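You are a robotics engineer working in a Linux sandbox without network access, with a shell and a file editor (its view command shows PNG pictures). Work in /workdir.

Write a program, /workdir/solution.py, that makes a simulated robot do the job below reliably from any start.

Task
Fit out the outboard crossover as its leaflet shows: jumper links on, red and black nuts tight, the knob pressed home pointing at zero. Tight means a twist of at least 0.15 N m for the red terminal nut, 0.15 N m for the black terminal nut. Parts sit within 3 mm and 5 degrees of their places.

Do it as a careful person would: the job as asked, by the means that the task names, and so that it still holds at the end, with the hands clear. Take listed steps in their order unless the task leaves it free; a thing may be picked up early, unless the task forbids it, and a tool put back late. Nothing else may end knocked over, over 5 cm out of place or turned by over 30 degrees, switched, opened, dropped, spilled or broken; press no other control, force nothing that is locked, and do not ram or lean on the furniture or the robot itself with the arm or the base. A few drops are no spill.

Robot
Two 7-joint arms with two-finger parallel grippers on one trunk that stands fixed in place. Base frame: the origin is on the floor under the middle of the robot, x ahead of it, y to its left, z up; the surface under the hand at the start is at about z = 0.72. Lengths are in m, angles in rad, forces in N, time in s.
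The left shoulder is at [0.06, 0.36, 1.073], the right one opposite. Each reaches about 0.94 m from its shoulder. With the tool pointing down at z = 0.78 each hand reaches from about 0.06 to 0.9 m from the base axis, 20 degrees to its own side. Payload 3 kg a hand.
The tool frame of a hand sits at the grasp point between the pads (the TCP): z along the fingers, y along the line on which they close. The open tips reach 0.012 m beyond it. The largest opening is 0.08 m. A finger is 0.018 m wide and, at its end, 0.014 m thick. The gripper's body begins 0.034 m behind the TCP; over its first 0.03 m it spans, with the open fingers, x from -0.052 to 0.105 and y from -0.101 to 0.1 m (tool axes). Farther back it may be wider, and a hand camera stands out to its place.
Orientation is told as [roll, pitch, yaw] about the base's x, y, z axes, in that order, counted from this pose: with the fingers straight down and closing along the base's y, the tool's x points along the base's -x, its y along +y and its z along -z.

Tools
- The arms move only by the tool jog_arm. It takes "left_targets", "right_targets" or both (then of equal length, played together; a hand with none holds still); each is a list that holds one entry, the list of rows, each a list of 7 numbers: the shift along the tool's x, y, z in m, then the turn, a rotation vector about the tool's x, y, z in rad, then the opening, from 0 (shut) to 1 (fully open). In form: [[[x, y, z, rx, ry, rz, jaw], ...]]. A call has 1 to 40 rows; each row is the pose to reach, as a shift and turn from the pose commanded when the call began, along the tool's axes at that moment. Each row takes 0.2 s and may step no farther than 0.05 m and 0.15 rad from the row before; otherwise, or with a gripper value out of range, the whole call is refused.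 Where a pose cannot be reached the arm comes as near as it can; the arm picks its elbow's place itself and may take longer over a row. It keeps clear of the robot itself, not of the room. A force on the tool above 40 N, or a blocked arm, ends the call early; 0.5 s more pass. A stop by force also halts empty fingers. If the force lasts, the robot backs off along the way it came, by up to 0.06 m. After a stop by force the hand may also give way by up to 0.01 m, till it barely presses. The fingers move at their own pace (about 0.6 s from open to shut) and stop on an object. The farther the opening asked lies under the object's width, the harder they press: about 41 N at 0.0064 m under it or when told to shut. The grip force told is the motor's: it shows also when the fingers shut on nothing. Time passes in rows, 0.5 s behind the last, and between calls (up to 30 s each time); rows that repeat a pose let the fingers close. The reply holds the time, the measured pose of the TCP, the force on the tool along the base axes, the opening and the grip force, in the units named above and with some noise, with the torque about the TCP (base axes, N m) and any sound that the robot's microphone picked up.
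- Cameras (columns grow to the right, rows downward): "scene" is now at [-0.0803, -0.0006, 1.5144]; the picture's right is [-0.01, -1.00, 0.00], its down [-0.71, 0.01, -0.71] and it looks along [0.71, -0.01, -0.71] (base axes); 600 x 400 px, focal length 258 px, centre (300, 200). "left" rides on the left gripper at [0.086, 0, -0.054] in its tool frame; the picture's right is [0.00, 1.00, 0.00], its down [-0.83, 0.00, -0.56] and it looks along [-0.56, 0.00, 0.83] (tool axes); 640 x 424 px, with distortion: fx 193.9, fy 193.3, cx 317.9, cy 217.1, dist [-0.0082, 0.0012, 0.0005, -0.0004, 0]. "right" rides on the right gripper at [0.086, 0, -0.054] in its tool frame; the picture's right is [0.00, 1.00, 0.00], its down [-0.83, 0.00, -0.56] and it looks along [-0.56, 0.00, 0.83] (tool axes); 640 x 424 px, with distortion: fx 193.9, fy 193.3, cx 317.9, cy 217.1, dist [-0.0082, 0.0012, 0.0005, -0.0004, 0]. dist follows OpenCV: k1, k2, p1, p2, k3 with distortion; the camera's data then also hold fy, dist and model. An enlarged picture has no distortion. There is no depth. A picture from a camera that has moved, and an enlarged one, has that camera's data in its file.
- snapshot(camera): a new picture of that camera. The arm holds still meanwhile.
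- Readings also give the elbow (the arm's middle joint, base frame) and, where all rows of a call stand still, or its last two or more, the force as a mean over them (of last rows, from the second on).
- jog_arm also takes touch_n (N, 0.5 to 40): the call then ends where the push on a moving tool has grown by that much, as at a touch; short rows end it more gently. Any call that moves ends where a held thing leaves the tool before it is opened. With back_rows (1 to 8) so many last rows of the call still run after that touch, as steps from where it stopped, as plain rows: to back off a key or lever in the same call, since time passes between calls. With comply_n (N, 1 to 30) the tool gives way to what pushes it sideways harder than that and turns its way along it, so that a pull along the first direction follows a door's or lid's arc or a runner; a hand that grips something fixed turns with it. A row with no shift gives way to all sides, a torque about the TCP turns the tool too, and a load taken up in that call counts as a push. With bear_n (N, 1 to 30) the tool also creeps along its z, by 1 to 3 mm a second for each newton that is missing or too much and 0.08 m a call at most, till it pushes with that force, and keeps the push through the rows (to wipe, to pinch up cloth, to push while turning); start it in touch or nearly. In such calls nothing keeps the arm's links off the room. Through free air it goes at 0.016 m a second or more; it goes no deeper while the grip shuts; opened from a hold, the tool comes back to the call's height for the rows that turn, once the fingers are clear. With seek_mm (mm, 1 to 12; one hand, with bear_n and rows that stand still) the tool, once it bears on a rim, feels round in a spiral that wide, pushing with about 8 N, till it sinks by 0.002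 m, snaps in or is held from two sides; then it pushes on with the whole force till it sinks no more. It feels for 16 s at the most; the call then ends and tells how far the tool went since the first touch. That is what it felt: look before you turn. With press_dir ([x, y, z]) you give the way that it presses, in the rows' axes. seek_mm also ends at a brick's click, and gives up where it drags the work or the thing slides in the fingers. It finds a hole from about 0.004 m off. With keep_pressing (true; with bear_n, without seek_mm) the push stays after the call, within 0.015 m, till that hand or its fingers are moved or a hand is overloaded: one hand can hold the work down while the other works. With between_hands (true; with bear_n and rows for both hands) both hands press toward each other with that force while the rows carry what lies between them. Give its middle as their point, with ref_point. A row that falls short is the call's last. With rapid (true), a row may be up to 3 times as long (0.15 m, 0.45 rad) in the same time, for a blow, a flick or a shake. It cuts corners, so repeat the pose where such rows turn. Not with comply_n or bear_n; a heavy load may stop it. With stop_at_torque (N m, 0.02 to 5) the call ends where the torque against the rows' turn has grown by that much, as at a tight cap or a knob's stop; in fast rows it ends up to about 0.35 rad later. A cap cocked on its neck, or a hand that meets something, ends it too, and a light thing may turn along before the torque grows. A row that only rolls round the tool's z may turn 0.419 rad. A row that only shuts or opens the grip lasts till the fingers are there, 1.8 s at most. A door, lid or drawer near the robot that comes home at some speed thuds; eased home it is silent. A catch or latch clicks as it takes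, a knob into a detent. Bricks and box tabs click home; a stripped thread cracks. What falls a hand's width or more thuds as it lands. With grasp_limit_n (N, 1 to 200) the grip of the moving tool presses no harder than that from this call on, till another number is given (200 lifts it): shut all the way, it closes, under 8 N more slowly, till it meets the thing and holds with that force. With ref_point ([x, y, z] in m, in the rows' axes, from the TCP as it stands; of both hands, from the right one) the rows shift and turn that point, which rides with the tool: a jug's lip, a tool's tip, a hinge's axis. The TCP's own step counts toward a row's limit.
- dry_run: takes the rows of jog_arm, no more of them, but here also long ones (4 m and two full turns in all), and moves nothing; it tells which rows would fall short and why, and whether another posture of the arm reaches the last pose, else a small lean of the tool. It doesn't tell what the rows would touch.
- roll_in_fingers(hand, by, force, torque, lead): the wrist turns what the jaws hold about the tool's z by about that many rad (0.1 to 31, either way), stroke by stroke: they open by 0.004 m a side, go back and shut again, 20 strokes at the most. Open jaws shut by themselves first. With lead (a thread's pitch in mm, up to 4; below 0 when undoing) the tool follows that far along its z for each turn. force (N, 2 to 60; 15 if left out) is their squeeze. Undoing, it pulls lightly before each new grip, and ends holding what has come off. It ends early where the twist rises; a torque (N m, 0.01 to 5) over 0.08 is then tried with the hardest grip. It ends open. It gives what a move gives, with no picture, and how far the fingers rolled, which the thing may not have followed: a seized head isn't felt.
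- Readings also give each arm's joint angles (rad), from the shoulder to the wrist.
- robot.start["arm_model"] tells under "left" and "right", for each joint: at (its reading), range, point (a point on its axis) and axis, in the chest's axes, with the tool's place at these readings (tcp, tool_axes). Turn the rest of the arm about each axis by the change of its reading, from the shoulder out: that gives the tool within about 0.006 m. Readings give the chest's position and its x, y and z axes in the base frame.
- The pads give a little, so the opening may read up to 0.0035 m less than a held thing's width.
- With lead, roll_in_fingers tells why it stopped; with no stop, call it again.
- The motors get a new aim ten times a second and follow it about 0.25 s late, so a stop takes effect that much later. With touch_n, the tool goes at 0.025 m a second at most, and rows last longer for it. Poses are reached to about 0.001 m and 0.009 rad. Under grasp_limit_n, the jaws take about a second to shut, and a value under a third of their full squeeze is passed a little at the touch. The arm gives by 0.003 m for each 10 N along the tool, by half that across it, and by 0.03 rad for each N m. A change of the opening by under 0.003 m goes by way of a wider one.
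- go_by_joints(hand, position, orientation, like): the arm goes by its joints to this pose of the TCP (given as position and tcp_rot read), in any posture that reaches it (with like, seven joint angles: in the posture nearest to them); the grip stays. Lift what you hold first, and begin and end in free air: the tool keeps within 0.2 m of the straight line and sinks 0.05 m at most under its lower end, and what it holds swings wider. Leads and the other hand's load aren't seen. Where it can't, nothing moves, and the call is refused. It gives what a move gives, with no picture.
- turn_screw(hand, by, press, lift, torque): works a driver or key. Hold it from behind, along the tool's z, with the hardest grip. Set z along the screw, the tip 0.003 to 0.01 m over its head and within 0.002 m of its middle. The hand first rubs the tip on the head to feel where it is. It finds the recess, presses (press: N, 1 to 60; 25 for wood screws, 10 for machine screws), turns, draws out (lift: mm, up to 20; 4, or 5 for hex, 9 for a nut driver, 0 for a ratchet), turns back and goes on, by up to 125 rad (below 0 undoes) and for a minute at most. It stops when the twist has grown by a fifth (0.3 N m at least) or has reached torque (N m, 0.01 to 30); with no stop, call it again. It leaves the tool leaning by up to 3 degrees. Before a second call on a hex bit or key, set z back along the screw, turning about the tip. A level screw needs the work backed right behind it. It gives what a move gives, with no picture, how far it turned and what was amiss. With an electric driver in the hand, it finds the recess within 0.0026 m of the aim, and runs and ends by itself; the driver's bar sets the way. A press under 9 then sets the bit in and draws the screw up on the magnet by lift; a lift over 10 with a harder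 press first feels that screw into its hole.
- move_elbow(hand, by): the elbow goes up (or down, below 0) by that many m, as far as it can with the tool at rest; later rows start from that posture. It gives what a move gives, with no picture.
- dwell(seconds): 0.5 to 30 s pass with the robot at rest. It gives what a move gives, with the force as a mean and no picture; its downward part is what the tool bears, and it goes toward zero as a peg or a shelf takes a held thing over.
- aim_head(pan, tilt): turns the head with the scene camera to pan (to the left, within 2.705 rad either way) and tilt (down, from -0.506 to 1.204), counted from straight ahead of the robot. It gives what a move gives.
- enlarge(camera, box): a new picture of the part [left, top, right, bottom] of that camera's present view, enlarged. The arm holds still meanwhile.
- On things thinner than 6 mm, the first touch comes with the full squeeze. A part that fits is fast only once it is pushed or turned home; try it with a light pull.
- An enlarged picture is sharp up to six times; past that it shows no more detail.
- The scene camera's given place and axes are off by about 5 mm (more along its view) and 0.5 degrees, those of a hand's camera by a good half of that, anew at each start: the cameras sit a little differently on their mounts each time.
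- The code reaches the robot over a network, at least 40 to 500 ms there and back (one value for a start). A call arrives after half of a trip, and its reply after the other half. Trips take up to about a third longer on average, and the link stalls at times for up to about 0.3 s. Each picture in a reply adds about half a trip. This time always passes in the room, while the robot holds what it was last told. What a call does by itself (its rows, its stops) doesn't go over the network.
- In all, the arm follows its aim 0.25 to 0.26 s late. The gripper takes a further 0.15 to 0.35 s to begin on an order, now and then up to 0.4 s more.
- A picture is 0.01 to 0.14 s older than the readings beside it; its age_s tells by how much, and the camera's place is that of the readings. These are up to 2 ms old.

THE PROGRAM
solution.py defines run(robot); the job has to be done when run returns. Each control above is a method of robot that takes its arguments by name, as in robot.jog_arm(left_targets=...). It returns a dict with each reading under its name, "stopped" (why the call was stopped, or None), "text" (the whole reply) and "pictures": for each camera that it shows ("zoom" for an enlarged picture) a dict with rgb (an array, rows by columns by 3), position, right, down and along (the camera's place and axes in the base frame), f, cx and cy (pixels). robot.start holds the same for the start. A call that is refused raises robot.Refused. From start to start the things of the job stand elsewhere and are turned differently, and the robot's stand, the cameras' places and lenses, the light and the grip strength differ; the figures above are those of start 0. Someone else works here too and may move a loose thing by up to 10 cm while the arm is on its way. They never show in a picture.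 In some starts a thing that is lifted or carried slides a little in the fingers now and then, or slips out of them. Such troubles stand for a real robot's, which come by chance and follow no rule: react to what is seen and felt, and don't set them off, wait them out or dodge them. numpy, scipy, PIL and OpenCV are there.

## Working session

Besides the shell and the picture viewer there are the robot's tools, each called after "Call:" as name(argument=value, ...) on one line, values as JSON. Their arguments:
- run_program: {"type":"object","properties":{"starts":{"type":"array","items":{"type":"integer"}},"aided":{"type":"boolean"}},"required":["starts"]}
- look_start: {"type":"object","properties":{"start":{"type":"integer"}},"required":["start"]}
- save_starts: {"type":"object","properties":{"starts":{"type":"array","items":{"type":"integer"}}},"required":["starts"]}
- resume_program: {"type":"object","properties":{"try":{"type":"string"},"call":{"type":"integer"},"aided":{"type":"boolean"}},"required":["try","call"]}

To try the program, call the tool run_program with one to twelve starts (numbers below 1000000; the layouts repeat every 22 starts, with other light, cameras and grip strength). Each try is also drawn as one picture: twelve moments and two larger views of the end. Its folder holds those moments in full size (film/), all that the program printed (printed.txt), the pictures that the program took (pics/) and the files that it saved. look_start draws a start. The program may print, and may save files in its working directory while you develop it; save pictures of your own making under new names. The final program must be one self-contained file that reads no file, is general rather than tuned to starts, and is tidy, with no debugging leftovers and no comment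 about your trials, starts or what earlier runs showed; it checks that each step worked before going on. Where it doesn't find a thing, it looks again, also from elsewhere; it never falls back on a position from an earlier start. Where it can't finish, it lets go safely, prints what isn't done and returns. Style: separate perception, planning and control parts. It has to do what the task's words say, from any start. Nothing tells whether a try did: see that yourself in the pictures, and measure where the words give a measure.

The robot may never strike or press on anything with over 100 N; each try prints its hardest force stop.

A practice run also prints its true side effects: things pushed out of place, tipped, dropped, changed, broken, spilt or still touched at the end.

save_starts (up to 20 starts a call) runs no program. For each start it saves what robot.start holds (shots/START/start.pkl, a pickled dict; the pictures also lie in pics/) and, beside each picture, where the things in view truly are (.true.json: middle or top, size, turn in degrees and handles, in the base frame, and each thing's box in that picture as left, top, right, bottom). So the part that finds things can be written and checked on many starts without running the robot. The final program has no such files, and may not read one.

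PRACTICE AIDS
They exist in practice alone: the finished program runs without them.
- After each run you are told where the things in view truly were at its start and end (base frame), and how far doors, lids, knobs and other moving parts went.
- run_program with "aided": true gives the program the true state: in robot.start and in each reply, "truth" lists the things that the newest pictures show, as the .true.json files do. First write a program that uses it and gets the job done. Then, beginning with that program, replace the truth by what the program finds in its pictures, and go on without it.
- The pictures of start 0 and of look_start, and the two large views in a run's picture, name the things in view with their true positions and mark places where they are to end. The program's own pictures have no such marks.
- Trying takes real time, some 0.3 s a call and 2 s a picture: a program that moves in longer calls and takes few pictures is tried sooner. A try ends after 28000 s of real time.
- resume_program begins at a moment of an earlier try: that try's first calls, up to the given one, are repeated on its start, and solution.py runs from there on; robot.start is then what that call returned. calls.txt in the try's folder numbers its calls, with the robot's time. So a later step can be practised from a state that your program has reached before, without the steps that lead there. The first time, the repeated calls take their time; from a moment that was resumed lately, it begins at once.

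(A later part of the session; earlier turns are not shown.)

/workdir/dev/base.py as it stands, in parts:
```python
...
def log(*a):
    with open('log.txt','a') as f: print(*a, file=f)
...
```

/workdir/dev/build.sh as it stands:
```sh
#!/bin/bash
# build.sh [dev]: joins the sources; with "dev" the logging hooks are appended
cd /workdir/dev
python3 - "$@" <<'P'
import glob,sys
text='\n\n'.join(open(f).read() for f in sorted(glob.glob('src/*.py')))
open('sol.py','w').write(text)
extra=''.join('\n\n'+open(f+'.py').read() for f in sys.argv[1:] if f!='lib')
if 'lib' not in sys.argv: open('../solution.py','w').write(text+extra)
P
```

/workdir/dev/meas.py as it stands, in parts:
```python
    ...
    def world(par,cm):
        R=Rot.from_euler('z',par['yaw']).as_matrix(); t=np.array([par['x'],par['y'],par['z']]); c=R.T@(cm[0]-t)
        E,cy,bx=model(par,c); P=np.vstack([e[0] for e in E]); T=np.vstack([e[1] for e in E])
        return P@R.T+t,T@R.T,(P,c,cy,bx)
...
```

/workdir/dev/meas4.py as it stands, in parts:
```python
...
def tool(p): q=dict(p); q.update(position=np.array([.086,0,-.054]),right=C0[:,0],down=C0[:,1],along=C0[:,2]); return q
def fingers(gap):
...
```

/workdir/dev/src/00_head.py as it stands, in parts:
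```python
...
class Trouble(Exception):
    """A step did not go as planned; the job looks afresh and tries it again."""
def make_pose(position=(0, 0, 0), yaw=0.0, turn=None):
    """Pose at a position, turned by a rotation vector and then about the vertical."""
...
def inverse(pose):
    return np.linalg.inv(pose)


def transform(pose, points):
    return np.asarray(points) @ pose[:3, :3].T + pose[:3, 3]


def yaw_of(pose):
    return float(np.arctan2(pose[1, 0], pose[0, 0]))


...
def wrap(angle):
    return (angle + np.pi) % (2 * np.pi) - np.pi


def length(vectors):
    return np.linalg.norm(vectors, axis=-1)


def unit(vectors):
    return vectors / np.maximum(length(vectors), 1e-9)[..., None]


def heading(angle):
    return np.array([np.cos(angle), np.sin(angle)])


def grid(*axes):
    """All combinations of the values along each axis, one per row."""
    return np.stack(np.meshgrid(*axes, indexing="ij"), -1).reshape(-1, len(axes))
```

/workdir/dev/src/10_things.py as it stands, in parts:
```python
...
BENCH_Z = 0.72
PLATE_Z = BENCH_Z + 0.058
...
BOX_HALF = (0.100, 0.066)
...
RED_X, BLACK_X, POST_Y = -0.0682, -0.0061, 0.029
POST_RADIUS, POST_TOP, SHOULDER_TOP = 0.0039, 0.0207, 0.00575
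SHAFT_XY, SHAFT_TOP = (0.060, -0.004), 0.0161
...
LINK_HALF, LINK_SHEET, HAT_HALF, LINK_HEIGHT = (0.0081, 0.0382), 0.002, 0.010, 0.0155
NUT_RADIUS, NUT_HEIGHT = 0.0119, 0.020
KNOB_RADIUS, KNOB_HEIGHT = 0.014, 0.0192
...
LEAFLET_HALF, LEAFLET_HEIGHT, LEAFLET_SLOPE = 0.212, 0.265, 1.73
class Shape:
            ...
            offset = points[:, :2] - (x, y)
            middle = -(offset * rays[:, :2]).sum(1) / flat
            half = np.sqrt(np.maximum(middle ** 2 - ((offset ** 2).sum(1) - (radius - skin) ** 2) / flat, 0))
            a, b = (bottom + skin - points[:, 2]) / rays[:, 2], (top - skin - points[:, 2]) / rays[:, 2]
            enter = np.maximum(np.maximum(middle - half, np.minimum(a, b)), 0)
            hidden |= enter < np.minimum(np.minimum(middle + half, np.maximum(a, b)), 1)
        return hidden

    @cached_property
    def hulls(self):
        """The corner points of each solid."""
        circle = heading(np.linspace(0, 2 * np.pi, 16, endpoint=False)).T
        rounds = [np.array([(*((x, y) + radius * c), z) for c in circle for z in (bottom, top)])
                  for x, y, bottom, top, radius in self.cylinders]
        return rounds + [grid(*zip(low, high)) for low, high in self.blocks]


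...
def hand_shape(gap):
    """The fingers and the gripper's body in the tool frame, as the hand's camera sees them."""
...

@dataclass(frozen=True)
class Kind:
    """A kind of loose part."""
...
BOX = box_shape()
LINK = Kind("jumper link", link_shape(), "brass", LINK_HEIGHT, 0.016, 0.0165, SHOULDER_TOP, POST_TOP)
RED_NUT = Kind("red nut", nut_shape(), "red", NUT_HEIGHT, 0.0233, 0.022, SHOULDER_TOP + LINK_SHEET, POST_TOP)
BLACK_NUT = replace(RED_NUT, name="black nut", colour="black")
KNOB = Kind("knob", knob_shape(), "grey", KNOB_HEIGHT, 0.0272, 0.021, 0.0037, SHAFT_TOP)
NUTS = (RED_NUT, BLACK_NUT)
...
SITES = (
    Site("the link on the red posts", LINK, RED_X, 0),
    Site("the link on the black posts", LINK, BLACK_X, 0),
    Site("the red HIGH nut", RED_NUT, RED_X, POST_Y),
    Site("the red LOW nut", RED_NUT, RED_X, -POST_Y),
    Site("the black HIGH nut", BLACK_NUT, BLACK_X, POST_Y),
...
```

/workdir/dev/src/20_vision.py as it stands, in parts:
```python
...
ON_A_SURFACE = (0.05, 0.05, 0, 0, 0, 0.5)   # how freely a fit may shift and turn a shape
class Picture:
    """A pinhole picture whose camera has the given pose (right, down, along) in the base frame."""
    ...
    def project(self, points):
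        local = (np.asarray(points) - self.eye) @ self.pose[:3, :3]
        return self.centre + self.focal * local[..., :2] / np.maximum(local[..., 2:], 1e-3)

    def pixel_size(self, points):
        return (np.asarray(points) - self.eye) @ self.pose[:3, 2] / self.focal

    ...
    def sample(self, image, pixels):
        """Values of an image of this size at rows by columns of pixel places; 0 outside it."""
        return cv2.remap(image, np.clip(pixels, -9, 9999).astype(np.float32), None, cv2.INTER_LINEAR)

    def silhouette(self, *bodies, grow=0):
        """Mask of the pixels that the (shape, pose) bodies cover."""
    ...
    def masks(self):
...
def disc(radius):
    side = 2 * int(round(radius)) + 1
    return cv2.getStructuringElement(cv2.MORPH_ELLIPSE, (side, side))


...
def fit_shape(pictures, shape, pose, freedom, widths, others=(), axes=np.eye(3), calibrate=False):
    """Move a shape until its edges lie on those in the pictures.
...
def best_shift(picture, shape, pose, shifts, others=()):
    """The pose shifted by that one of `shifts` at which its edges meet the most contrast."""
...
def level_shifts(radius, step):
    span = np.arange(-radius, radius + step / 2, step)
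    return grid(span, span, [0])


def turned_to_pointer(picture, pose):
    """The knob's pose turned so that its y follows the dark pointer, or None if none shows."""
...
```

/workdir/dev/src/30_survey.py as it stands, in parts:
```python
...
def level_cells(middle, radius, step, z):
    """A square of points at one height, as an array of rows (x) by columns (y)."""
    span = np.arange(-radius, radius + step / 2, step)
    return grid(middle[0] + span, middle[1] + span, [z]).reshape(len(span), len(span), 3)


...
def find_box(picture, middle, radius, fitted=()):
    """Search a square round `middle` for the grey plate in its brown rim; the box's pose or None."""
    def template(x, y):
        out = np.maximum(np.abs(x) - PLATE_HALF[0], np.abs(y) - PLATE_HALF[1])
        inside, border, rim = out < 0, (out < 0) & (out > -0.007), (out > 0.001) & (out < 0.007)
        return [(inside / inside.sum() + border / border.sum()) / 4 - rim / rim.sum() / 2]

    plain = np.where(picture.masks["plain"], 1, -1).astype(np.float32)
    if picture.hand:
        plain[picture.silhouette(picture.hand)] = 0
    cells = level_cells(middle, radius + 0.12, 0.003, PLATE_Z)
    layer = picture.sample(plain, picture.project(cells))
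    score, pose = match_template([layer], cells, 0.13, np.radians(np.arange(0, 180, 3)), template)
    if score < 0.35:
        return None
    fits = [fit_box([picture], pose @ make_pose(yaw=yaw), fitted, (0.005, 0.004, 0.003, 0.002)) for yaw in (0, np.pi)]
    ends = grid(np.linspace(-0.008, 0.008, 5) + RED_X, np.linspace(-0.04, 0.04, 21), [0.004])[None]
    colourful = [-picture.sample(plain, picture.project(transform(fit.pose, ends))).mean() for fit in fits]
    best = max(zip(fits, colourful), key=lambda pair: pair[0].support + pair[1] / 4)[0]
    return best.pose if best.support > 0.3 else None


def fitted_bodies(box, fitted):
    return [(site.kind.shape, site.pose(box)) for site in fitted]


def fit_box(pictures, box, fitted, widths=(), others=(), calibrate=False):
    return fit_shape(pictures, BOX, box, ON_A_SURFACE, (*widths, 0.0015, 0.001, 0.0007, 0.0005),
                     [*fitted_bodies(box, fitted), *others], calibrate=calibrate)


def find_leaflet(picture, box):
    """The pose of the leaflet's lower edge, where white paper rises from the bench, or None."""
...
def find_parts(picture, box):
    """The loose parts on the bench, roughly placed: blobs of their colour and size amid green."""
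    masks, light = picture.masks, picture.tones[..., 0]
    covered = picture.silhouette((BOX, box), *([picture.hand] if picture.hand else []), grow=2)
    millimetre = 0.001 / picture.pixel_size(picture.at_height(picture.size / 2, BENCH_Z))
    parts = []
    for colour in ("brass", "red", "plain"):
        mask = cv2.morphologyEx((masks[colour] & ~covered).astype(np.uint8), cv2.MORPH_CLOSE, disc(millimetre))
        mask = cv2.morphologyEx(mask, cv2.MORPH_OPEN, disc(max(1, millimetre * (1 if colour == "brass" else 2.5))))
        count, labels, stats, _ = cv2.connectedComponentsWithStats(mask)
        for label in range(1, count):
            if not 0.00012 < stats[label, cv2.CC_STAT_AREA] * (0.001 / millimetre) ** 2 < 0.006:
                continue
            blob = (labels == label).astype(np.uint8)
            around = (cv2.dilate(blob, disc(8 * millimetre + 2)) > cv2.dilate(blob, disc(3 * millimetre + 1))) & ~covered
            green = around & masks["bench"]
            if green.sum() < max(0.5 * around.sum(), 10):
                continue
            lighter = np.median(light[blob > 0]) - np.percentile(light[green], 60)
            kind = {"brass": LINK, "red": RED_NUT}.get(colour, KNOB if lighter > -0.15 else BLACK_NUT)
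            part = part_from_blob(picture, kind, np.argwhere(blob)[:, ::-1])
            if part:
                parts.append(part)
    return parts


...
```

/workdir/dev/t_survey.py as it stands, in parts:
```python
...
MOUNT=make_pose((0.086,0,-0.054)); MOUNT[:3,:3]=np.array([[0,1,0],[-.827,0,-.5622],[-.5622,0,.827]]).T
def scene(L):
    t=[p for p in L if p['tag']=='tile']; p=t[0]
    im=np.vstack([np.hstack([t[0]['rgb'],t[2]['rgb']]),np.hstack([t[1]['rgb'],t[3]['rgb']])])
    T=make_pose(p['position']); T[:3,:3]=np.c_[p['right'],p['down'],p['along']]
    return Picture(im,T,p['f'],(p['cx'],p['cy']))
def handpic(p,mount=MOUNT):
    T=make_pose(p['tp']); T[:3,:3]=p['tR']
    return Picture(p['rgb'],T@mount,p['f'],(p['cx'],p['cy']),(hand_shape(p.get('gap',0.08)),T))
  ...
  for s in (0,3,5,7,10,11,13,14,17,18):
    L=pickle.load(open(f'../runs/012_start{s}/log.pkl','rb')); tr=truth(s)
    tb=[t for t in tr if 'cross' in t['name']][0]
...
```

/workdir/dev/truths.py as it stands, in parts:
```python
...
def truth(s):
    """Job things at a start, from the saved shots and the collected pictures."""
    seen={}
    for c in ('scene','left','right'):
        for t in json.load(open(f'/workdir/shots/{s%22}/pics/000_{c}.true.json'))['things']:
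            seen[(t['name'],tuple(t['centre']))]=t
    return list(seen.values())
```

View /tmp/m.png

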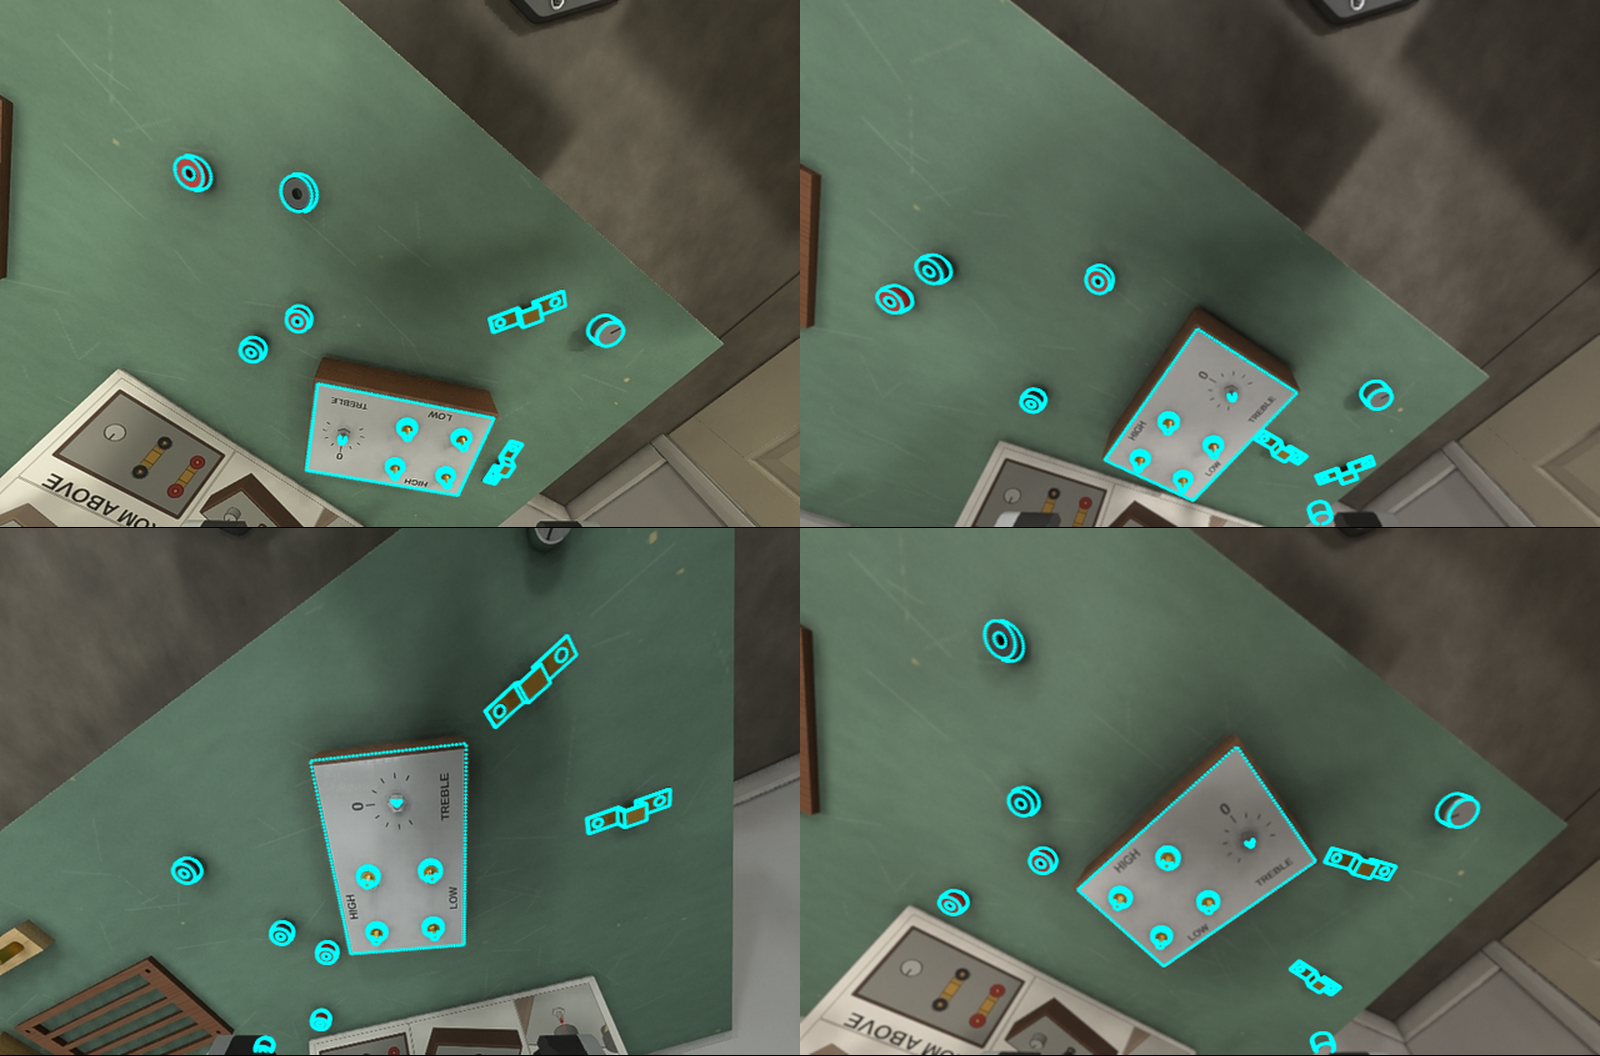

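```bash
cd /workdir/dev/src; python3 - <<'E'
s=open('30_survey.py').read()
s=s.replace('''    covered = picture.silhouette((BOX, box), *([picture.hand] if picture.hand else []), grow=2)
    millimetre = 0.001 / picture.pixel_size(picture.at_height(picture.size / 2, BENCH_Z))
''','''    covered = picture.silhouette((BOX, box), grow=2) | picture.hand_mask
    millimetre = 0.001 / picture.pixel_size(picture.at_height(picture.size / 2, BENCH_Z))
''')
s=s.replace('''    if picture.hand:
        plain[picture.silhouette(picture.hand)] = 0
''','''    plain[picture.hand_mask] = 0
''')
s=s.replace('''@dataclass
class Part:''','''@dataclass(eq=False)
class Part:''')
s+='''

def measure_part(picture, part, others):
    """The part as fitted to a close picture, or None if the picture does not bear it out."""
    kinds = (BLACK_NUT, KNOB) if part.kind in (BLACK_NUT, KNOB) else (part.kind,)
    fits = []
    for kind in kinds:
        pose = best_shift(picture, kind.shape, part.pose, level_shifts(0.006, 0.0005), others)
        freedom = ON_A_SURFACE if kind is LINK else (*ON_A_SURFACE[:5], 0)
        fits.append((fit_shape([picture], kind.shape, pose, freedom, (0.002, 0.0015, 0.001, 0.0007, 0.0005), others), kind))
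    fit, kind = max(fits, key=lambda pair: pair[0].support)
    pose = turned_to_pointer(picture, fit.pose) if kind is KNOB else fit.pose
    return Part(kind, pose) if fit.support > 0.5 and pose is not None else None


def measure_held(picture, kind, tool, grip):
    """The held part's pose in the tool frame, sought near `grip`; None if it is not found there."""
    span = np.arange(-0.006, 0.0061, 0.0005)
    slides = grid(span[9:-9], [0], span) @ tool[:3, :3].T
    pose = best_shift(picture, kind.shape, tool @ grip, slides)
    freedom = (0.002, 0.0003, 0.002, 0.004, 0.05, 0.004)
    fit = fit_shape([picture], kind.shape, pose, freedom, (0.0015, 0.001, 0.0007, 0.0005, 0.0005), axes=tool[:3, :3])
    pose = turned_to_pointer(picture, fit.pose) if kind is KNOB else fit.pose
    return inverse(tool) @ pose if fit.support > 0.4 and pose is not None else None


def measure_on_site(picture, site, box, fitted):
    """The pose, in the box's frame, of the part that is on a site at any height; None if bare."""
    kind = site.kind
    others = [(BOX, box), *fitted_bodies(box, [other for other in fitted if other is not site])]
    heights = np.arange(-0.001, kind.pin_top - kind.seat_z + 0.001, 0.0004)
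    pose = best_shift(picture, kind.shape, site.pose(box), grid([0], [0], heights), others)
    freedom = (0.0003, 0.0003, 0.005, 0.05 if kind is LINK else 0.01, 0.01, 0.01)
    fit = fit_shape([picture], kind.shape, pose, freedom, (0.001, 0.0007, 0.0005, 0.0005), others, box[:3, :3])
    pose = turned_to_pointer(picture, fit.pose) if kind is KNOB else fit.pose
    return inverse(box) @ pose if fit.support > 0.5 and pose is not None else None


class BenchMap:
    """How far each point of the bench is from its edge and from things that are not the job's."""
    STEP = 0.005

    def __init__(self, picture, box, parts):
        cells = level_cells(box[:2, 3], 0.6, self.STEP, BENCH_Z)
        pixels = picture.project(cells)
        self.corner = cells[0, 0, :2]
        green = cv2.morphologyEx(picture.sample(picture.masks["bench"].astype(np.uint8), pixels), cv2.MORPH_OPEN, disc(3))
        top = cv2.fillConvexPoly(np.zeros_like(green), cv2.convexHull(cv2.findNonZero(green)), 1)
        known = picture.silhouette((BOX, box), *[(part.kind.shape, part.pose) for part in parts], grow=12)
        strange = picture.sample((~picture.masks["bench"] & ~known).astype(np.uint8), pixels)
        clutter = cv2.morphologyEx(strange & cv2.erode(top, disc(2)), cv2.MORPH_OPEN, disc(1))
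        self.to_edge = self.STEP * cv2.distanceTransform(top, cv2.DIST_L2, 5)
        self.to_clutter = self.STEP * cv2.distanceTransform(1 - clutter, cv2.DIST_L2, 5)

    def read(self, layer, points):
        index = np.clip(np.round((points[..., :2] - self.corner) / self.STEP).astype(int), 0, len(layer) - 1)
        return layer[index[..., 0], index[..., 1]]

    def room_at(self, points):
        return np.minimum(self.read(self.to_edge, points), self.read(self.to_clutter, points))

    def cluttered(self, points):
        return self.read(self.to_clutter, points) < 0.008
'''
open('30_survey.py','w').write(s)
s=open('20_vision.py').read()
s=s.replace('''    @cached_property
    def tint(self):''','''    @cached_property
    def hand_mask(self):
        return self.silhouette(*[self.hand] if self.hand else [], grow=0.05 * self.focal)

    @cached_property
    def tint(self):''')
open('20_vision.py','w').write(s)
s=open('10_things.py').read()
s=s.replace('''@dataclass(frozen=True)
class Kind''','''@dataclass(frozen=True, eq=False)
class Kind''').replace('''@dataclass(frozen=True)
class Site''','''@dataclass(frozen=True, eq=False)
class Site''').replace('"red", NUT_HEIGHT, 0.0233, 0.022','"red", NUT_HEIGHT, 0.0233, 0.023')
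open('10_things.py','w').write(s)
E
cat > 40_plan.py <<'E'
# ======================================================================================
# Planning: reach, clearance, grasps, routes and places to move things to
# ======================================================================================

SIDES = ("left", "right")
SHOULDERS = {"left": np.array([0.06, 0.36, 1.073]), "right": np.array([0.06, -0.36, 1.073])}
WRIST_MIDDLE = {"left": -0.785, "right": 0.785}     # of the hand's yaw, counted from the arm's bearing
WRIST_TURN = 2.65                                   # usable either way from that middle
ARM_SPAN, WRIST_BACK, WRIST_ASIDE = 0.702, 0.207, 0.088
FINGERTIP = 0.012
FINGERS_DOWN = np.diag([-1.0, 1.0, -1.0, 1.0])
TRAVEL_Z = PLATE_Z + 0.06
FINGER_PLAY = 0.016                                 # by which the jaws open wider than a part


@dataclass(frozen=True, eq=False)
class Stance:
    """A hand's pose with a level closing line. The yaw is not wrapped, as the wrist's turn is limited."""
    position: np.ndarray
    yaw: float
    lean: float = 0.0       # about the closing line; above 0 the camera's side rises

    @cached_property
    def pose(self):
        return make_pose(self.position, self.yaw, (0, self.lean, 0)) @ FINGERS_DOWN

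    def shifted(self, x=0.0, y=0.0, z=0.0):
        return replace(self, position=self.position + (x, y, z))

    def at_height(self, z):
        return self.shifted(z=z - self.position[2])

    def backed_off(self, distance):
        return self.shifted(*(-distance * self.pose[:3, 2]))

    def toward(self, other, share):
        return Stance(*(a + share * (b - a) for a, b in
                        ((self.position, other.position), (self.yaw, other.yaw), (self.lean, other.lean))))


PARKED = {side: Stance(np.array([0.38, y, 1.13]), 0.0) for side, y in zip(SIDES, (0.33, -0.33))}


def other_side(side):
    return SIDES[1 - SIDES.index(side)]


def bearing(side, position):
    return float(np.arctan2(position[1] - SHOULDERS[side][1], position[0] - SHOULDERS[side][0]))


def middle_yaw(side, position):
    return bearing(side, position) + WRIST_MIDDLE[side]


def stance_at(side, position, yaw, lean=0.0):
    """The stance with that yaw, unwrapped to lie nearest to the middle of the wrist's range."""
    middle = middle_yaw(side, position)
    return Stance(np.array(position, float), middle + wrap(yaw - middle), lean)


def stance_of(side, pose):
    yaw = np.arctan2(-pose[0, 1], pose[1, 1])
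    return stance_at(side, pose[:3, 3], yaw, float(np.arctan2(-pose[:2, 2] @ heading(yaw), -pose[2, 2])))


def wrist_point(side, stance):
    axis = stance.pose[:3, 2]
    flange = stance.position - WRIST_BACK * axis
    away = flange - SHOULDERS[side]
    return flange - WRIST_ASIDE * unit(away - (away @ axis) * axis)


def reaches(side, stance, spare=0.0):
    within_turn = abs(stance.yaw - middle_yaw(side, stance.position)) <= WRIST_TURN + 1e-6
    across = stance.position[1] * np.sign(SHOULDERS[side][1]) < -0.08 - 0.7 * max(stance.position[0] - 0.4, 0)
    return within_turn and not across and length(wrist_point(side, stance) - SHOULDERS[side]) < ARM_SPAN - spare


def reaches_down(side, points, spare=0.0):
    """Whether the hand gets to these points with its fingers straight down."""
    offset = np.asarray(points) - SHOULDERS[side]
    across = np.asarray(points)[..., 1] * np.sign(SHOULDERS[side][1]) < -0.08 - 0.7 * np.maximum(offset[..., 0] - 0.34, 0)
    return (np.hypot(length(offset[..., :2]) - WRIST_ASIDE, offset[..., 2] + WRIST_BACK) < ARM_SPAN - spare) & ~across


def nearest_upright(side, stance):
    """The stance with the fingers straight down, drawn in toward the shoulder until it is in reach."""
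    stance = replace(stance, lean=0.0)
    inward = -0.005 * heading(bearing(side, stance.position))
    for _ in range(100):
        if reaches_down(side, stance.position):
            break
        stance = stance.shifted(*inward)
    return stance


def finger_points(gap):
    """Points on the fingers' lower and outer faces, in the tool frame."""
    profile = ((0, FINGERTIP), (0.007, FINGERTIP), (0.0145, FINGERTIP), (0.021, -0.005), (0.028, -0.022))
    return np.array([(x, s * (gap / 2 + y), z) for x in (-0.009, 0, 0.009) for s in (-1, 1) for y, z in profile])


GRIPPER_POINTS = np.vstack([
    grid(np.linspace(-0.022, 0.022, 3), np.linspace(-0.103, 0.103, 15), [-0.033]),
    grid([-0.033, 0.033], np.linspace(-0.103, 0.103, 15), [-0.045, -0.075]),
    grid([-0.055, -0.04], [-0.02, 0, 0.02], [-0.039]),
    grid(np.linspace(0.05, 0.11, 5), [-0.022, 0, 0.022], [-0.042]),
    np.c_[0.06 * heading(np.arange(12) * np.pi / 6).T, np.full(12, -0.11)]])
UNDER_BALL = np.array([(0, 0, -1)] + [(*(r * heading(a)), -np.sqrt(1 - r * r))
                                      for r in (0.6, 1.0) for a in np.arange(8) * np.pi / 4])


def arm_points(side, stance):
    """Points on the underside of the gripper's body, the wrist and the forearm."""
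    wrist = wrist_point(side, stance)
    inward = unit(SHOULDERS[side] - wrist)
    balls = [stance.position - WRIST_BACK * stance.pose[:3, 2], wrist, wrist + 0.07 * inward, wrist + 0.14 * inward]
    return np.vstack([transform(stance.pose, GRIPPER_POINTS), *(ball + 0.072 * UNDER_BALL for ball in balls)])


def outside(pose, half, points):
    """Level distance of points from a rectangle round the pose."""
    local = (points[..., :2] - pose[:2, 3]) @ pose[:2, :2]
    return length(np.maximum(np.abs(local) - half, 0))


def distance_to_part(part, points):
    if part.kind is LINK:
        return outside(part.pose, LINK_HALF, points)
    return np.maximum(length(points[..., :2] - part.xy) - part.kind.width / 2, 0)


@dataclass
class World:
    """What is known to stand on the bench."""
    box: np.ndarray = None
    leaflet: np.ndarray = None
    bench: BenchMap = None
    parts: list = field(default_factory=list)
    fitted: list = field(default_factory=list)

    def leaflet_height(self, points, margin=0.01):
        if self.leaflet is None:
            return np.full(points.shape[:-1], BENCH_Z)
        x, y = np.moveaxis((points[..., :2] - self.leaflet[:2, 3]) @ self.leaflet[:2, :2], -1, 0)
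        under = (np.abs(y) < LEAFLET_HALF + 2 * margin) & (x < 0.4)
        return BENCH_Z + under * np.clip((x + margin) * LEAFLET_SLOPE, 0, LEAFLET_HEIGHT + margin)

    def height(self, points, ignored=None):
        """How high things stand at each point's place, with a margin round them."""
        height = self.leaflet_height(points)
        terminals = self.box @ make_pose(((RED_X + BLACK_X) / 2, 0, 0))
        tops = [(outside(self.box, BOX_HALF, points), PLATE_Z),
                (outside(terminals, (0.043, 0.041), points), PLATE_Z + 0.028),
                (outside(self.box @ make_pose((*SHAFT_XY, 0)), (KNOB_RADIUS,) * 2, points), PLATE_Z + 0.024)]
        tops += [(distance_to_part(part, points), BENCH_Z + part.kind.height) for part in self.parts if part is not ignored]
        for distance, top in tops:
            height = np.maximum(height, np.where(distance < 0.005, top, BENCH_Z))
        return height

    def clearance(self, points, ignored=None):
        return float((points[:, 2] - self.height(points, ignored)).min())


@dataclass
class Grasp:
    side: str
    stance: Stance
    width: float
    ready: bool         # whether the part can be fitted as it is held
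    cost: float


def grasp_options(side, part):
    """Each (stance, width, ready) in which the pads would close on the part."""
    kind = part.kind
    if kind is LINK:
        turns = [(yaw_of(part.pose) + k * np.pi / 2, kind.width if k % 2 else 2 * HAT_HALF, k % 2 == 1) for k in range(4)]
    else:
        turns = [(bearing(side, part.xy) + yaw, kind.width, True) for yaw in np.arange(24) * np.pi / 12]
    for lean, (yaw, width, ready) in product((0, -0.2, 0.2, -0.4, 0.4, 0.6, 0.75), turns):
        pad = stance_at(side, (*part.xy, part.pose[2, 3] + kind.grip_z - 0.006), yaw, lean)
        stance = pad.backed_off(0.006)
        lowest = transform(stance.pose, finger_points(width))[:, 2].min()
        yield stance.shifted(z=max(0, part.pose[2, 3] + 0.0035 - lowest)), width, ready and lean == 0


def stance_cost(world, side, stance, width, ignored=None):
    """How awkward it is for the open hand to stand there; None where it cannot."""
    if not reaches(side, stance):
        return None
    if world.clearance(transform(stance.pose, finger_points(width + FINGER_PLAY)), ignored) < 0.002:
        return None
    body = arm_points(side, stance)
    clearance = world.clearance(body, ignored)
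    if clearance < 0.005:
        return None
    over_clutter = world.bench.cluttered(body[body[:, 2] < BENCH_Z + 0.075]).sum()
    return 2 * abs(stance.lean) + 20 * max(0.025 - clearance, 0) + 0.02 * over_clutter


def stances_for_site(side, site, box, grip, height):
    """The stances that put a part, held at `grip`, over its site with its underside at `height`."""
    spins = {LINK: (0, np.pi), KNOB: (0,)}.get(site.kind, np.arange(24) * np.pi / 12)
    stances = []
    for spin in spins:
        goal = site.pose(box, height) @ make_pose(yaw=spin)
        stance = stance_of(side, goal @ inverse(grip))
        stances.append(stance.shifted(*(goal[:3, 3] - (stance.pose @ grip)[:3, 3])))
    return [stance for stance in stances if reaches(side, stance, spare=-0.008)]


def works_at(world, side, site, spare=0.0):
    """Whether the arm reaches a site from above."""
    return bool(reaches_down(side, site.pose(world.box, 0.028)[:3, 3], spare))


def plan_grasp(world, part, site=None, sides=SIDES, near=None, only_ready=False):
    """The best grasp of a part, or None. It is `ready` if that arm can go on to fit it at the site."""
    best = None
    for side in sides:
        serves = site is not None and works_at(world, side, site)
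        for stance, width, ready in grasp_options(side, part):
            if only_ready and not (ready and serves):
                continue
            cost = stance_cost(world, side, stance, width, part)
            if cost is None:
                continue
            ready = ready and serves
            if ready and part.kind not in NUTS:
                grip = inverse(stance.pose) @ part.pose
                goals = stances_for_site(side, site, world.box, grip, site.kind.pin_top)
                ready = any(abs(goal.yaw - middle_yaw(side, goal.position)) < WRIST_TURN - 0.15 for goal in goals)
            turn = abs(stance.yaw - (bearing(side, part.xy) if near is None else near.yaw))
            cost += 3 * (not ready) + 0.1 * turn + length(part.xy - SHOULDERS[side][:2])
            if (ready or not only_ready) and (best is None or cost < best.cost):
                best = Grasp(side, stance, width, ready, cost)
    return best


def plan_route(world, side, start, goal):
    """Stances from start to goal: up, across above all that stands there, and down."""
    for level in (TRAVEL_Z, TRAVEL_Z + 0.04, TRAVEL_Z + 0.1, BENCH_Z + LEAFLET_HEIGHT + 0.06):
        up, down = (stance.at_height(max(stance.position[2], level)) for stance in (start, goal))
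        across = [up, down]
        if abs(start.lean - goal.lean) > 0.05 or abs(start.lean) > 0.05 and abs(start.yaw - goal.yaw) > 0.4:
            across = [up, nearest_upright(side, up), nearest_upright(side, down), down]
        samples = [a.toward(b, share) for a, b in zip(across, across[1:]) for share in np.linspace(0, 1, 16)]
        if min(world.clearance(arm_points(side, stance)) for stance in samples) > 0.01:
            break
    return [*across, goal]


def plan_set_down(world, part, grasp, accept):
    """The nearest shift that brings a held part to a free place that `accept` takes; or None."""
    shifts = level_shifts(0.45, 0.015)
    shifts = shifts[np.argsort(length(shifts))]
    reach = LINK_HALF[1] if part.kind is LINK else part.kind.width / 2
    places = part.pose[:3, 3] + shifts
    free = (world.bench.room_at(places) > reach + 0.025) & (outside(world.box, BOX_HALF, places) > reach + 0.025)
    others = [other for other in world.parts if other is not part]
    for other in others:
        free &= distance_to_part(other, places) > reach + 0.022
    for shift in shifts[free]:
        moved = Part(part.kind, make_pose(shift) @ part.pose)
        then = replace(world, parts=[*others, moved])
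        if stance_cost(then, grasp.side, grasp.stance.shifted(*shift), grasp.width, moved) is not None and accept(then, moved):
            return shift
    return None


def in_the_way(box, shift, part):
    """Whether the sliding box would meet the part, or end too near it to pick it up."""
    outline = transform(part.pose, np.vstack(part.kind.shape.hulls))
    passing = min(outside(box, BOX_HALF, outline - share * shift).min() for share in np.linspace(0.2, 1, 6))
    before, after = (outside(box, BOX_HALF, part.xy - share * shift[:2]) for share in (0, 1))
    return passing < 0.01 or after < min(0.045, before - 0.003)


def plan_box_shift(world, todo):
    """Where to slide the box so that the arms that get its parts also reach its sites.

    Returns the shift and the parts that lie in its way.
    """
    shifts = level_shifts(0.2, 0.01)
    cost = length(shifts)
    for site in todo:
        places = site.pose(world.box, 0.028)[:3, 3] + shifts
        served = {side: reaches_down(side, places, 0.004) for side in SIDES}
        cost += (1.0 if site is todo[0] else 0.1) * ~(served["left"] | served["right"])
        parts = [part for part in world.parts if part.kind is site.kind]
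        for part in parts:
            nearer = min(SIDES, key=lambda side: length(part.xy - SHOULDERS[side][:2]))
            direct = served[nearer] | served[other_side(nearer)] & reaches_down(other_side(nearer), part.pose[:3, 3] + (0, 0, 0.02))
            cost += (0.2 if site.kind is todo[0].kind else 0.04) / len(parts) * ~direct
    rim = transform(world.box, grid(np.linspace(-1, 1, 7) * BOX_HALF[0], np.linspace(-1, 1, 5) * BOX_HALF[1], [0]))
    rims = rim + shifts[:, None]
    room = np.minimum(world.bench.room_at(rims).min(1), 0.015)
    cost += 10 * (room < min(0.015, world.bench.room_at(rim).min()))
    cost += 10 * (world.leaflet_height(rims, margin=0.0).max(1) > BENCH_Z) * (length(shifts) > 0)
    best = (np.inf, np.zeros(3), [])
    for index in np.argsort(cost):
        if cost[index] >= best[0]:
            break
        blocking = [part for part in world.parts if length(shifts[index]) > 0 and in_the_way(world.box, shifts[index], part)]
        total = cost[index] + 0.15 * len(blocking)
        if total < best[0]:
            best = (total, shifts[index], blocking)
    return best[1:]


def plan_box_grasp(world, shift):
    """A grasp by which to slide the box: on a fitted link's hat, else across two bare posts."""
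    holds = [((site.x, 0), np.pi / 2, LINK.width, 0.024) for site in world.fitted if site.kind is LINK]
    if not any(site.kind in NUTS for site in world.fitted):
        holds += [((x, 0), 0, 2 * (POST_Y + POST_RADIUS), 0.024) for x in (RED_X, BLACK_X)]
        holds += [(((RED_X + BLACK_X) / 2, y), np.pi / 2, BLACK_X - RED_X + 2 * POST_RADIUS, 0.024) for y in (-POST_Y, POST_Y)]
    best = None
    for (xy, yaw, width, z), side, flip, lean in product(holds, SIDES, (0, np.pi), (0, -0.2, 0.2, -0.35, 0.35, 0.5)):
        pad = stance_at(side, transform(world.box, (*xy, z - 0.006 + 0.006 * abs(lean))), yaw_of(world.box) + yaw + flip, lean)
        ends = [pad.backed_off(0.006), pad.backed_off(0.006).shifted(*shift)]
        bodies = np.vstack([arm_points(side, stance) for stance in ends])
        if not all(reaches(side, stance) for stance in ends) or (bodies[:, 2] - world.leaflet_height(bodies)).min() < 0.01:
            continue
        if world.clearance(arm_points(side, ends[0])) < 0.004:
            continue
        lever = abs(np.cross(pad.position - world.box[:3, 3], unit(shift))[2])
        cost = abs(lean) + 3 * lever + 0.3 * (width < 0.03) + 0.03 * abs(pad.yaw - bearing(side, pad.position))
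        if best is None or cost < best.cost:
            best = Grasp(side, ends[0], width, False, cost)
    return best
E
cat > 50_control.py <<'E'
# ======================================================================================
# Control: the arms, their grippers and the cameras
# ======================================================================================

FULL_OPENING = 0.08
ROW_TURN, ROW_ROLL = 0.13, 0.4
FREE_STEP, CARRY_STEP, GENTLE_STEP = 0.04, 0.025, 0.004
FULL_GRIP = 200
HAND_VIEW = (640, 424, 193.9, (317.9, 217.1))       # width, height, focal length, centre
HAND_MOUNT = make_pose((0.086, 0, -0.054), turn=(0, -0.597, 0)) @ make_pose(yaw=np.pi / 2)


class Dropped(Trouble):
    """The part is no longer between the fingers."""


def crop_round(pixels, size, smallest):
    """The [left, top, right, bottom] of the view's shape that holds the pixels and lies in the view."""
    size = np.array(size, float)
    low, high = np.clip(pixels.min(0), 0, size), np.clip(pixels.max(0), 0, size)
    half = size / 2 * np.clip(((high - low) / size).max(), smallest, 1)
    middle = np.clip((low + high) / 2, half, size - half)
    return [int(round(value)) for value in (*(middle - half), *(middle + half))]


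class Rig:
    """The robot, with its latest readings."""

    def __init__(self, robot):
        self.robot, self.reading = robot, robot.start
        self.arms = {side: Arm(self, side) for side in SIDES}

    def call(self, control, **arguments):
        try:
            reply = getattr(self.robot, control)(**arguments)
        except self.robot.Refused as refusal:
            raise Trouble(f"{control} was refused: {refusal}") from refusal
        if "left_position" in reply:
            self.reading = reply
        return reply

    def scene_picture(self, points):
        """The scene camera's view of the points, joined from four enlarged pictures."""
        def placed(shot, rgb):
            pose = make_pose(shot["position"])
            pose[:3, :3] = np.c_[shot["right"], shot["down"], shot["along"]]
            return Picture(rgb, pose, shot["f"], (shot["cx"], shot["cy"]))

        whole = self.call("snapshot", camera="scene")["pictures"]["scene"]
        view = placed(whole, whole["rgb"])
        left, top, right, _ = crop_round(view.project(points), view.size, 1 / 3)
        width = (right - left) // 6 * 3
        height = width * 2 // 3
        tiles = [[self.call("enlarge", camera="scene", box=[u, v, u + width, v + height])["pictures"]["zoom"]
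                  for u in (left, left + width)] for v in (top, top + height)]
        return placed(tiles[0][0], np.vstack([np.hstack([tile["rgb"] for tile in row]) for row in tiles]))


class Arm:
    def __init__(self, rig, side):
        self.rig, self.side = rig, side
        self.opening = FULL_OPENING
        self.mount, self.calibrated = HAND_MOUNT, False
        self.held = None        # the part in the fingers

    def read(self, name):
        return self.rig.reading[f"{self.side}_{name}"]

    @property
    def pose(self):
        pose = make_pose(self.read("position"))
        pose[:3, :3] = Rotation.from_euler("xyz", self.read("tcp_rot")).as_matrix()
        return pose @ FINGERS_DOWN

    @property
    def stance(self):
        return stance_of(self.side, self.pose)

    @property
    def gap(self):
        return self.read("finger_gap")

    def jog(self, steps, **options):
        """Play rows of shift and turn at the present opening; why the call stopped, or None."""
        rows = [[*map(float, step), self.opening / FULL_OPENING] for step in steps]
        stopped = self.rig.call("jog_arm", **{f"{self.side}_targets": [rows]}, **options)["stopped"]
        if self.held and (self.gap < 0.004 or "left the tool" in (stopped or "")):
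            name, self.held = self.held.kind.name, None
            raise Dropped(f"the {name} slipped out of the fingers")
        return stopped

    def follow(self, stances, step, **options):
        """Go straight from stance to stance; why the move stopped early, or None."""
        path = []
        for start, end in zip([self.stance, *stances], stances):
            turn = np.hypot(end.yaw - start.yaw, end.lean - start.lean)
            rows = max(length(end.position - start.position) / step, turn / ROW_TURN)
            if rows > 0.02 or end is stances[-1]:
                count = max(1, int(np.ceil(rows)))
                path += [start.toward(end, (k + 1) / count) for k in range(count)]
        path.append(path[-1])
        while path:
            origin, yaw, steps = inverse(self.pose), self.stance.yaw, []
            while path and len(steps) < 40 and (not steps or abs(path[0].yaw - yaw) < 2.6):
                local = origin @ path.pop(0).pose
                steps.append([*local[:3, 3], *Rotation.from_matrix(local[:3, :3]).as_rotvec()])
            stopped = self.jog(steps, **options)
            if stopped:
                return stopped
        return None

    def error(self, stance):
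        """By how much the hand misses a stance, counting a turn by its effect 0.05 m away."""
        local = inverse(self.pose) @ stance.pose
        return max(length(local[:3, 3]), 0.05 * Rotation.from_matrix(local[:3, :3]).magnitude())

    def move(self, *stances, step=None, **options):
        """A move through free air, which has to arrive."""
        stopped = self.follow(stances, step or (CARRY_STEP if self.held else FREE_STEP), **options)
        if not stopped and self.error(stances[-1]) > 0.004:
            stopped = self.follow(stances[-1:], CARRY_STEP, **options)
        if stopped or self.error(stances[-1]) > 0.004:
            raise Trouble(f"the {self.side} hand did not arrive: {stopped or 'out of reach'}")

    def settle(self, stance):
        for _ in range(4):
            if self.error(stance) < 0.0004:
                break
            self.move(stance, step=0.015)

    def feel(self, stance, force, step=GENTLE_STEP):
        """Go toward a stance until the hand pushes with that force; whether it met anything."""
        return self.follow([stance], step, touch_n=force) is not None

    def open(self, gap):
        self.opening, self.held = min(gap, FULL_OPENING), None
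        self.jog([np.zeros(6)])

    def shut(self, force=FULL_GRIP):
        self.opening = 0.0
        self.jog([np.zeros(6)], grasp_limit_n=force)

    def grasp(self, width, force=FULL_GRIP):
        """Shut the fingers on a thing of that width."""
        self.shut(force)
        if abs(self.gap - width) > 0.003:
            self.jog([np.zeros(6)] * 3)
        if abs(self.gap - width) > 0.003:
            raise Trouble(f"the fingers stopped at {1000 * self.gap:.0f} mm instead of {1000 * width:.0f} mm")

    def roll(self, angle, rate=ROW_ROLL, **options):
        """Turn about the fingers' own line, clockwise from above; why it stopped early, or None."""
        count = max(1, int(np.ceil(abs(angle) / rate)))
        return self.jog([[0, 0, 0, 0, 0, angle * (k + 1) / count] for k in range(count)], **options)

    def look(self, points):
        """An enlarged picture of the points, from the hand's camera."""
        self.rig.call("dwell", seconds=0.5)
        *size, focal, centre = HAND_VIEW
        camera = self.pose @ self.mount
        local = transform(inverse(camera), points)
        pixels = centre + focal * local[:, :2] / np.maximum(local[:, 2:], 0.01)
        shot = self.rig.call("enlarge", camera=self.side, box=crop_round(pixels, size, 1 / 6))["pictures"]["zoom"]
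        return Picture(shot["rgb"], camera, shot["f"], (shot["cx"], shot["cy"]), (hand_shape(self.gap), self.pose))

    def look_round(self, point, radius):
        """An enlarged picture that shows a ball round the point."""
        axes = (self.pose @ self.mount)[:3, :2].T
        return self.look(np.asarray(point) + radius * np.vstack([axes, -axes]))
E
cd ..; ./build.sh lib; python3 - <<'E'
from t_survey import *
print(HAND_MOUNT)
import time
for s in (0,3,5,7,10,11,13,14,17,18):
    L=pickle.load(open(f'../runs/012_start{s}/log.pkl','rb')); tr=truth(s)
    tb=[t for t in tr if 'cross' in t['name']][0]
    pics=[handpic(p) for p in L if p['tag']=='box']
    box=find_box(pics[1],tb['centre'][:2],0.05)
    t0=time.time(); f=fit_box(pics,box,(),(0.008,0.006,0.004,0.003,0.002),calibrate=True)
    m=inverse(MOUNT)@inverse(pics[0].hand[1])@pics[0].pose
    print(s,(f.pose[:2,3]-tb['centre'][:2])*1000,round(np.degrees(wrap(yaw_of(f.pose)-np.radians(tb['yaw']))),1),round(f.support,2),m[:3,3]*1000,Rotation.from_matrix(m[:3,:3]).as_rotvec()*1000,[((fit_box([p],f.pose,()).pose-f.pose)[:2,3]*1000).round(2).tolist() for p in pics],round(time.time()-t0,1))
    pic=scene(L); box=find_box(pic,(0.65,0),0.4); parts=find_parts(pic,box); W=World(box,find_leaflet(pic,box),BenchMap(pic,box,parts),parts)
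    t0=time.time(); sh,bl=plan_box_shift(W,list(SITES)); g=plan_box_grasp(W,sh) if length(sh) else None
    W2=replace(W,box=make_pose(sh)@box)
    print('   shift',sh[:2],[b.kind.name for b in bl],g and (g.side,round(g.stance.lean,2),round(g.width,3)),[''.join(x[0] for x in SIDES if works_at(W2,x,st)) for st in SITES],round(time.time()-t0,1))
    t0=time.time(); o=[]
    for p in parts:
        st=[x for x in SITES if x.kind is p.kind][0]; g=plan_grasp(W2,p,st); o.append(f"{p.kind.colour[:3]}:"+('None' if g is None else f"{g.side[0]}{'' if g.ready else '!'}{g.stance.lean or ''}"))
    print('   ',o,round(time.time()-t0,1))
E
```

```text
[[ 0.    -0.827 -0.562  0.086]
 [ 1.     0.     0.     0.   ]
 [ 0.    -0.562  0.827 -0.054]
 [ 0.     0.     0.     1.   ]]
0 [-0.387  0.569] 0.0 0.91 [ 1.307 -0.892  0.585] [-1.058 -4.298 -4.638] [[-0.01, -0.02], [-0.01, 0.02], [0.01, 0.0]] 0.4
   shift [-0.04  0.  ] ['red nut'] ('left', 0, 0.066) ['l', 'l', 'l', 'l', 'l', 'l', 'l'] 0.3
    ['bra:l!-0.2', 'bra:l!-0.2', 'red:r!', 'red:r!', 'bla:r!-0.4', 'bla:l', 'gre:l'] 0.4
3 [-0.778  0.   ] 0.5 0.84 [-0.832  0.364 -4.284] [ 1.31   2.981 -0.339] [[0.04, 0.01], [-0.03, -0.05], [-0.01, 0.0]] 0.3
   shift [-0.09 -0.01] [] ('left', 0, 0.066) ['l', 'l', 'l', 'l', 'lr', 'l', 'lr'] 0.0
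    ['bra:l', 'bra:l', 'red:r!-0.2', 'red:r!', 'bla:None', 'bla:r', 'gre:l'] 0.4
5 [ 0.159 -0.181] -0.6 0.95 [-2.796 -1.26   0.991] [-1.169 -7.014 11.327] [[0.0, 0.04], [0.04, -0.05], [-0.06, 0.02]] 0.3
   shift [-0.01  0.01] [] ('left', 0, 0.066) ['lr', 'lr', 'lr', 'lr', 'lr', 'lr', 'l'] 0.0
    ['bra:l!-0.2', 'bra:l!', 'red:r!-0.2', 'red:r', 'bla:r', 'gre:l', 'bla:r'] 0.4
7 [-0.076  0.169] 1.6 0.95 [-2.865  0.912  5.724] [  2.482  10.297 -15.015] [[0.03, -0.05], [-0.12, -0.0], [0.07, 0.04]] 0.3
   shift [0. 0.] [] ('left', 0, 0.07) ['lr', 'lr', 'lr', 'lr', 'lr', 'lr', 'lr'] 0.0
    ['bra:l!0.4', 'bra:r', 'red:l!0.6', 'red:r', 'bla:l', 'bla:r!-0.2', 'gre:r'] 0.5
10 [-0.346 -0.395] 0.1 0.88 [-2.496  0.673 -0.36 ] [ 3.11  -1.999  3.324] [[-0.06, -0.08], [-0.0, 0.18], [0.08, -0.11]] 0.3
   shift [0. 0.] [] ('left', 0, 0.07) ['lr', 'lr', 'r', 'lr', 'r', 'lr', 'r'] 0.0
    ['bra:l', 'bra:l', 'red:r', 'red:r', 'bla:r', 'bla:r', 'gre:r'] 0.6
11 [ 0.205 -0.378] -0.4 0.87 [ 2.975 -1.859  1.664] [-4.481 -5.658 11.351] [[-0.01, -0.04], [-0.11, 0.08], [0.06, -0.03]] 0.4
   shift [-0.02 -0.04] [] ('right', 0, 0.07) ['lr', 'r', 'lr', 'r', 'r', 'r', ''] 0.3
    ['bra:None', 'bra:None', 'bra:l', 'red:r!-0.2', 'red:l', 'bla:r', 'gre:l!', 'bla:r'] 0.6
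13 [0.616 0.441] 0.7 0.84 [-1.62   3.515 -2.425] [ -1.073   7.822 -10.663] [[0.04, -0.07], [-0.19, -0.01], [0.1, 0.07]] 0.3
   shift [0. 0.] [] ('left', 0, 0.07) ['lr', 'lr', 'l', 'lr', 'lr', 'lr', 'lr'] 0.0
    ['bra:l', 'bra:r', 'red:l!0.6', 'red:l', 'bla:l', 'bla:r!0.2', 'gre:r'] 0.4
14 [-0.274  0.397] 0.8 0.81 [ 2.856 -2.351 -0.216] [-3.    -0.816 -7.328] [[0.07, 0.01], [-0.05, -0.08], [-0.02, 0.05]] 0.3
   shift [-0.06  0.  ] [] ('left', 0, 0.066) ['lr', 'lr', 'lr', 'lr', 'lr', 'lr', 'lr'] 0.0
    ['bra:l', 'bra:l', 'red:r!0.6', 'red:r!-0.2', 'bla:r', 'bla:r', 'gre:l'] 0.4
17 [ 0.031 -0.026] 0.8 0.85 [ 0.237 -1.694  4.835] [-1.107 -4.911 -2.319] [[0.01, 0.02], [0.01, -0.03], [-0.02, 0.0]] 0.3
   shift [0. 0.] [] ('left', 0, 0.07) ['lr', 'lr', 'lr', 'lr', 'lr', 'lr', 'lr'] 0.0
    ['bra:l', 'bra:l', 'red:l!-0.2', 'red:r', 'bla:l!0.6', 'bla:l', 'gre:r'] 0.6
18 [-0.479  0.353] -0.3 0.85 [2.025 0.511 3.329] [-0.286 -3.42   1.211] [[0.01, 0.01], [-0.02, -0.1], [-0.03, 0.04]] 0.3
   shift [-0.03  0.  ] [] ('right', 0, 0.066) ['lr', 'lr', 'lr', 'lr', 'lr', 'lr', 'lr'] 0.1
    ['bra:None', 'bra:l', 'red:r', 'red:r', 'bla:r', 'bla:r', 'gre:l'] 0.8
```

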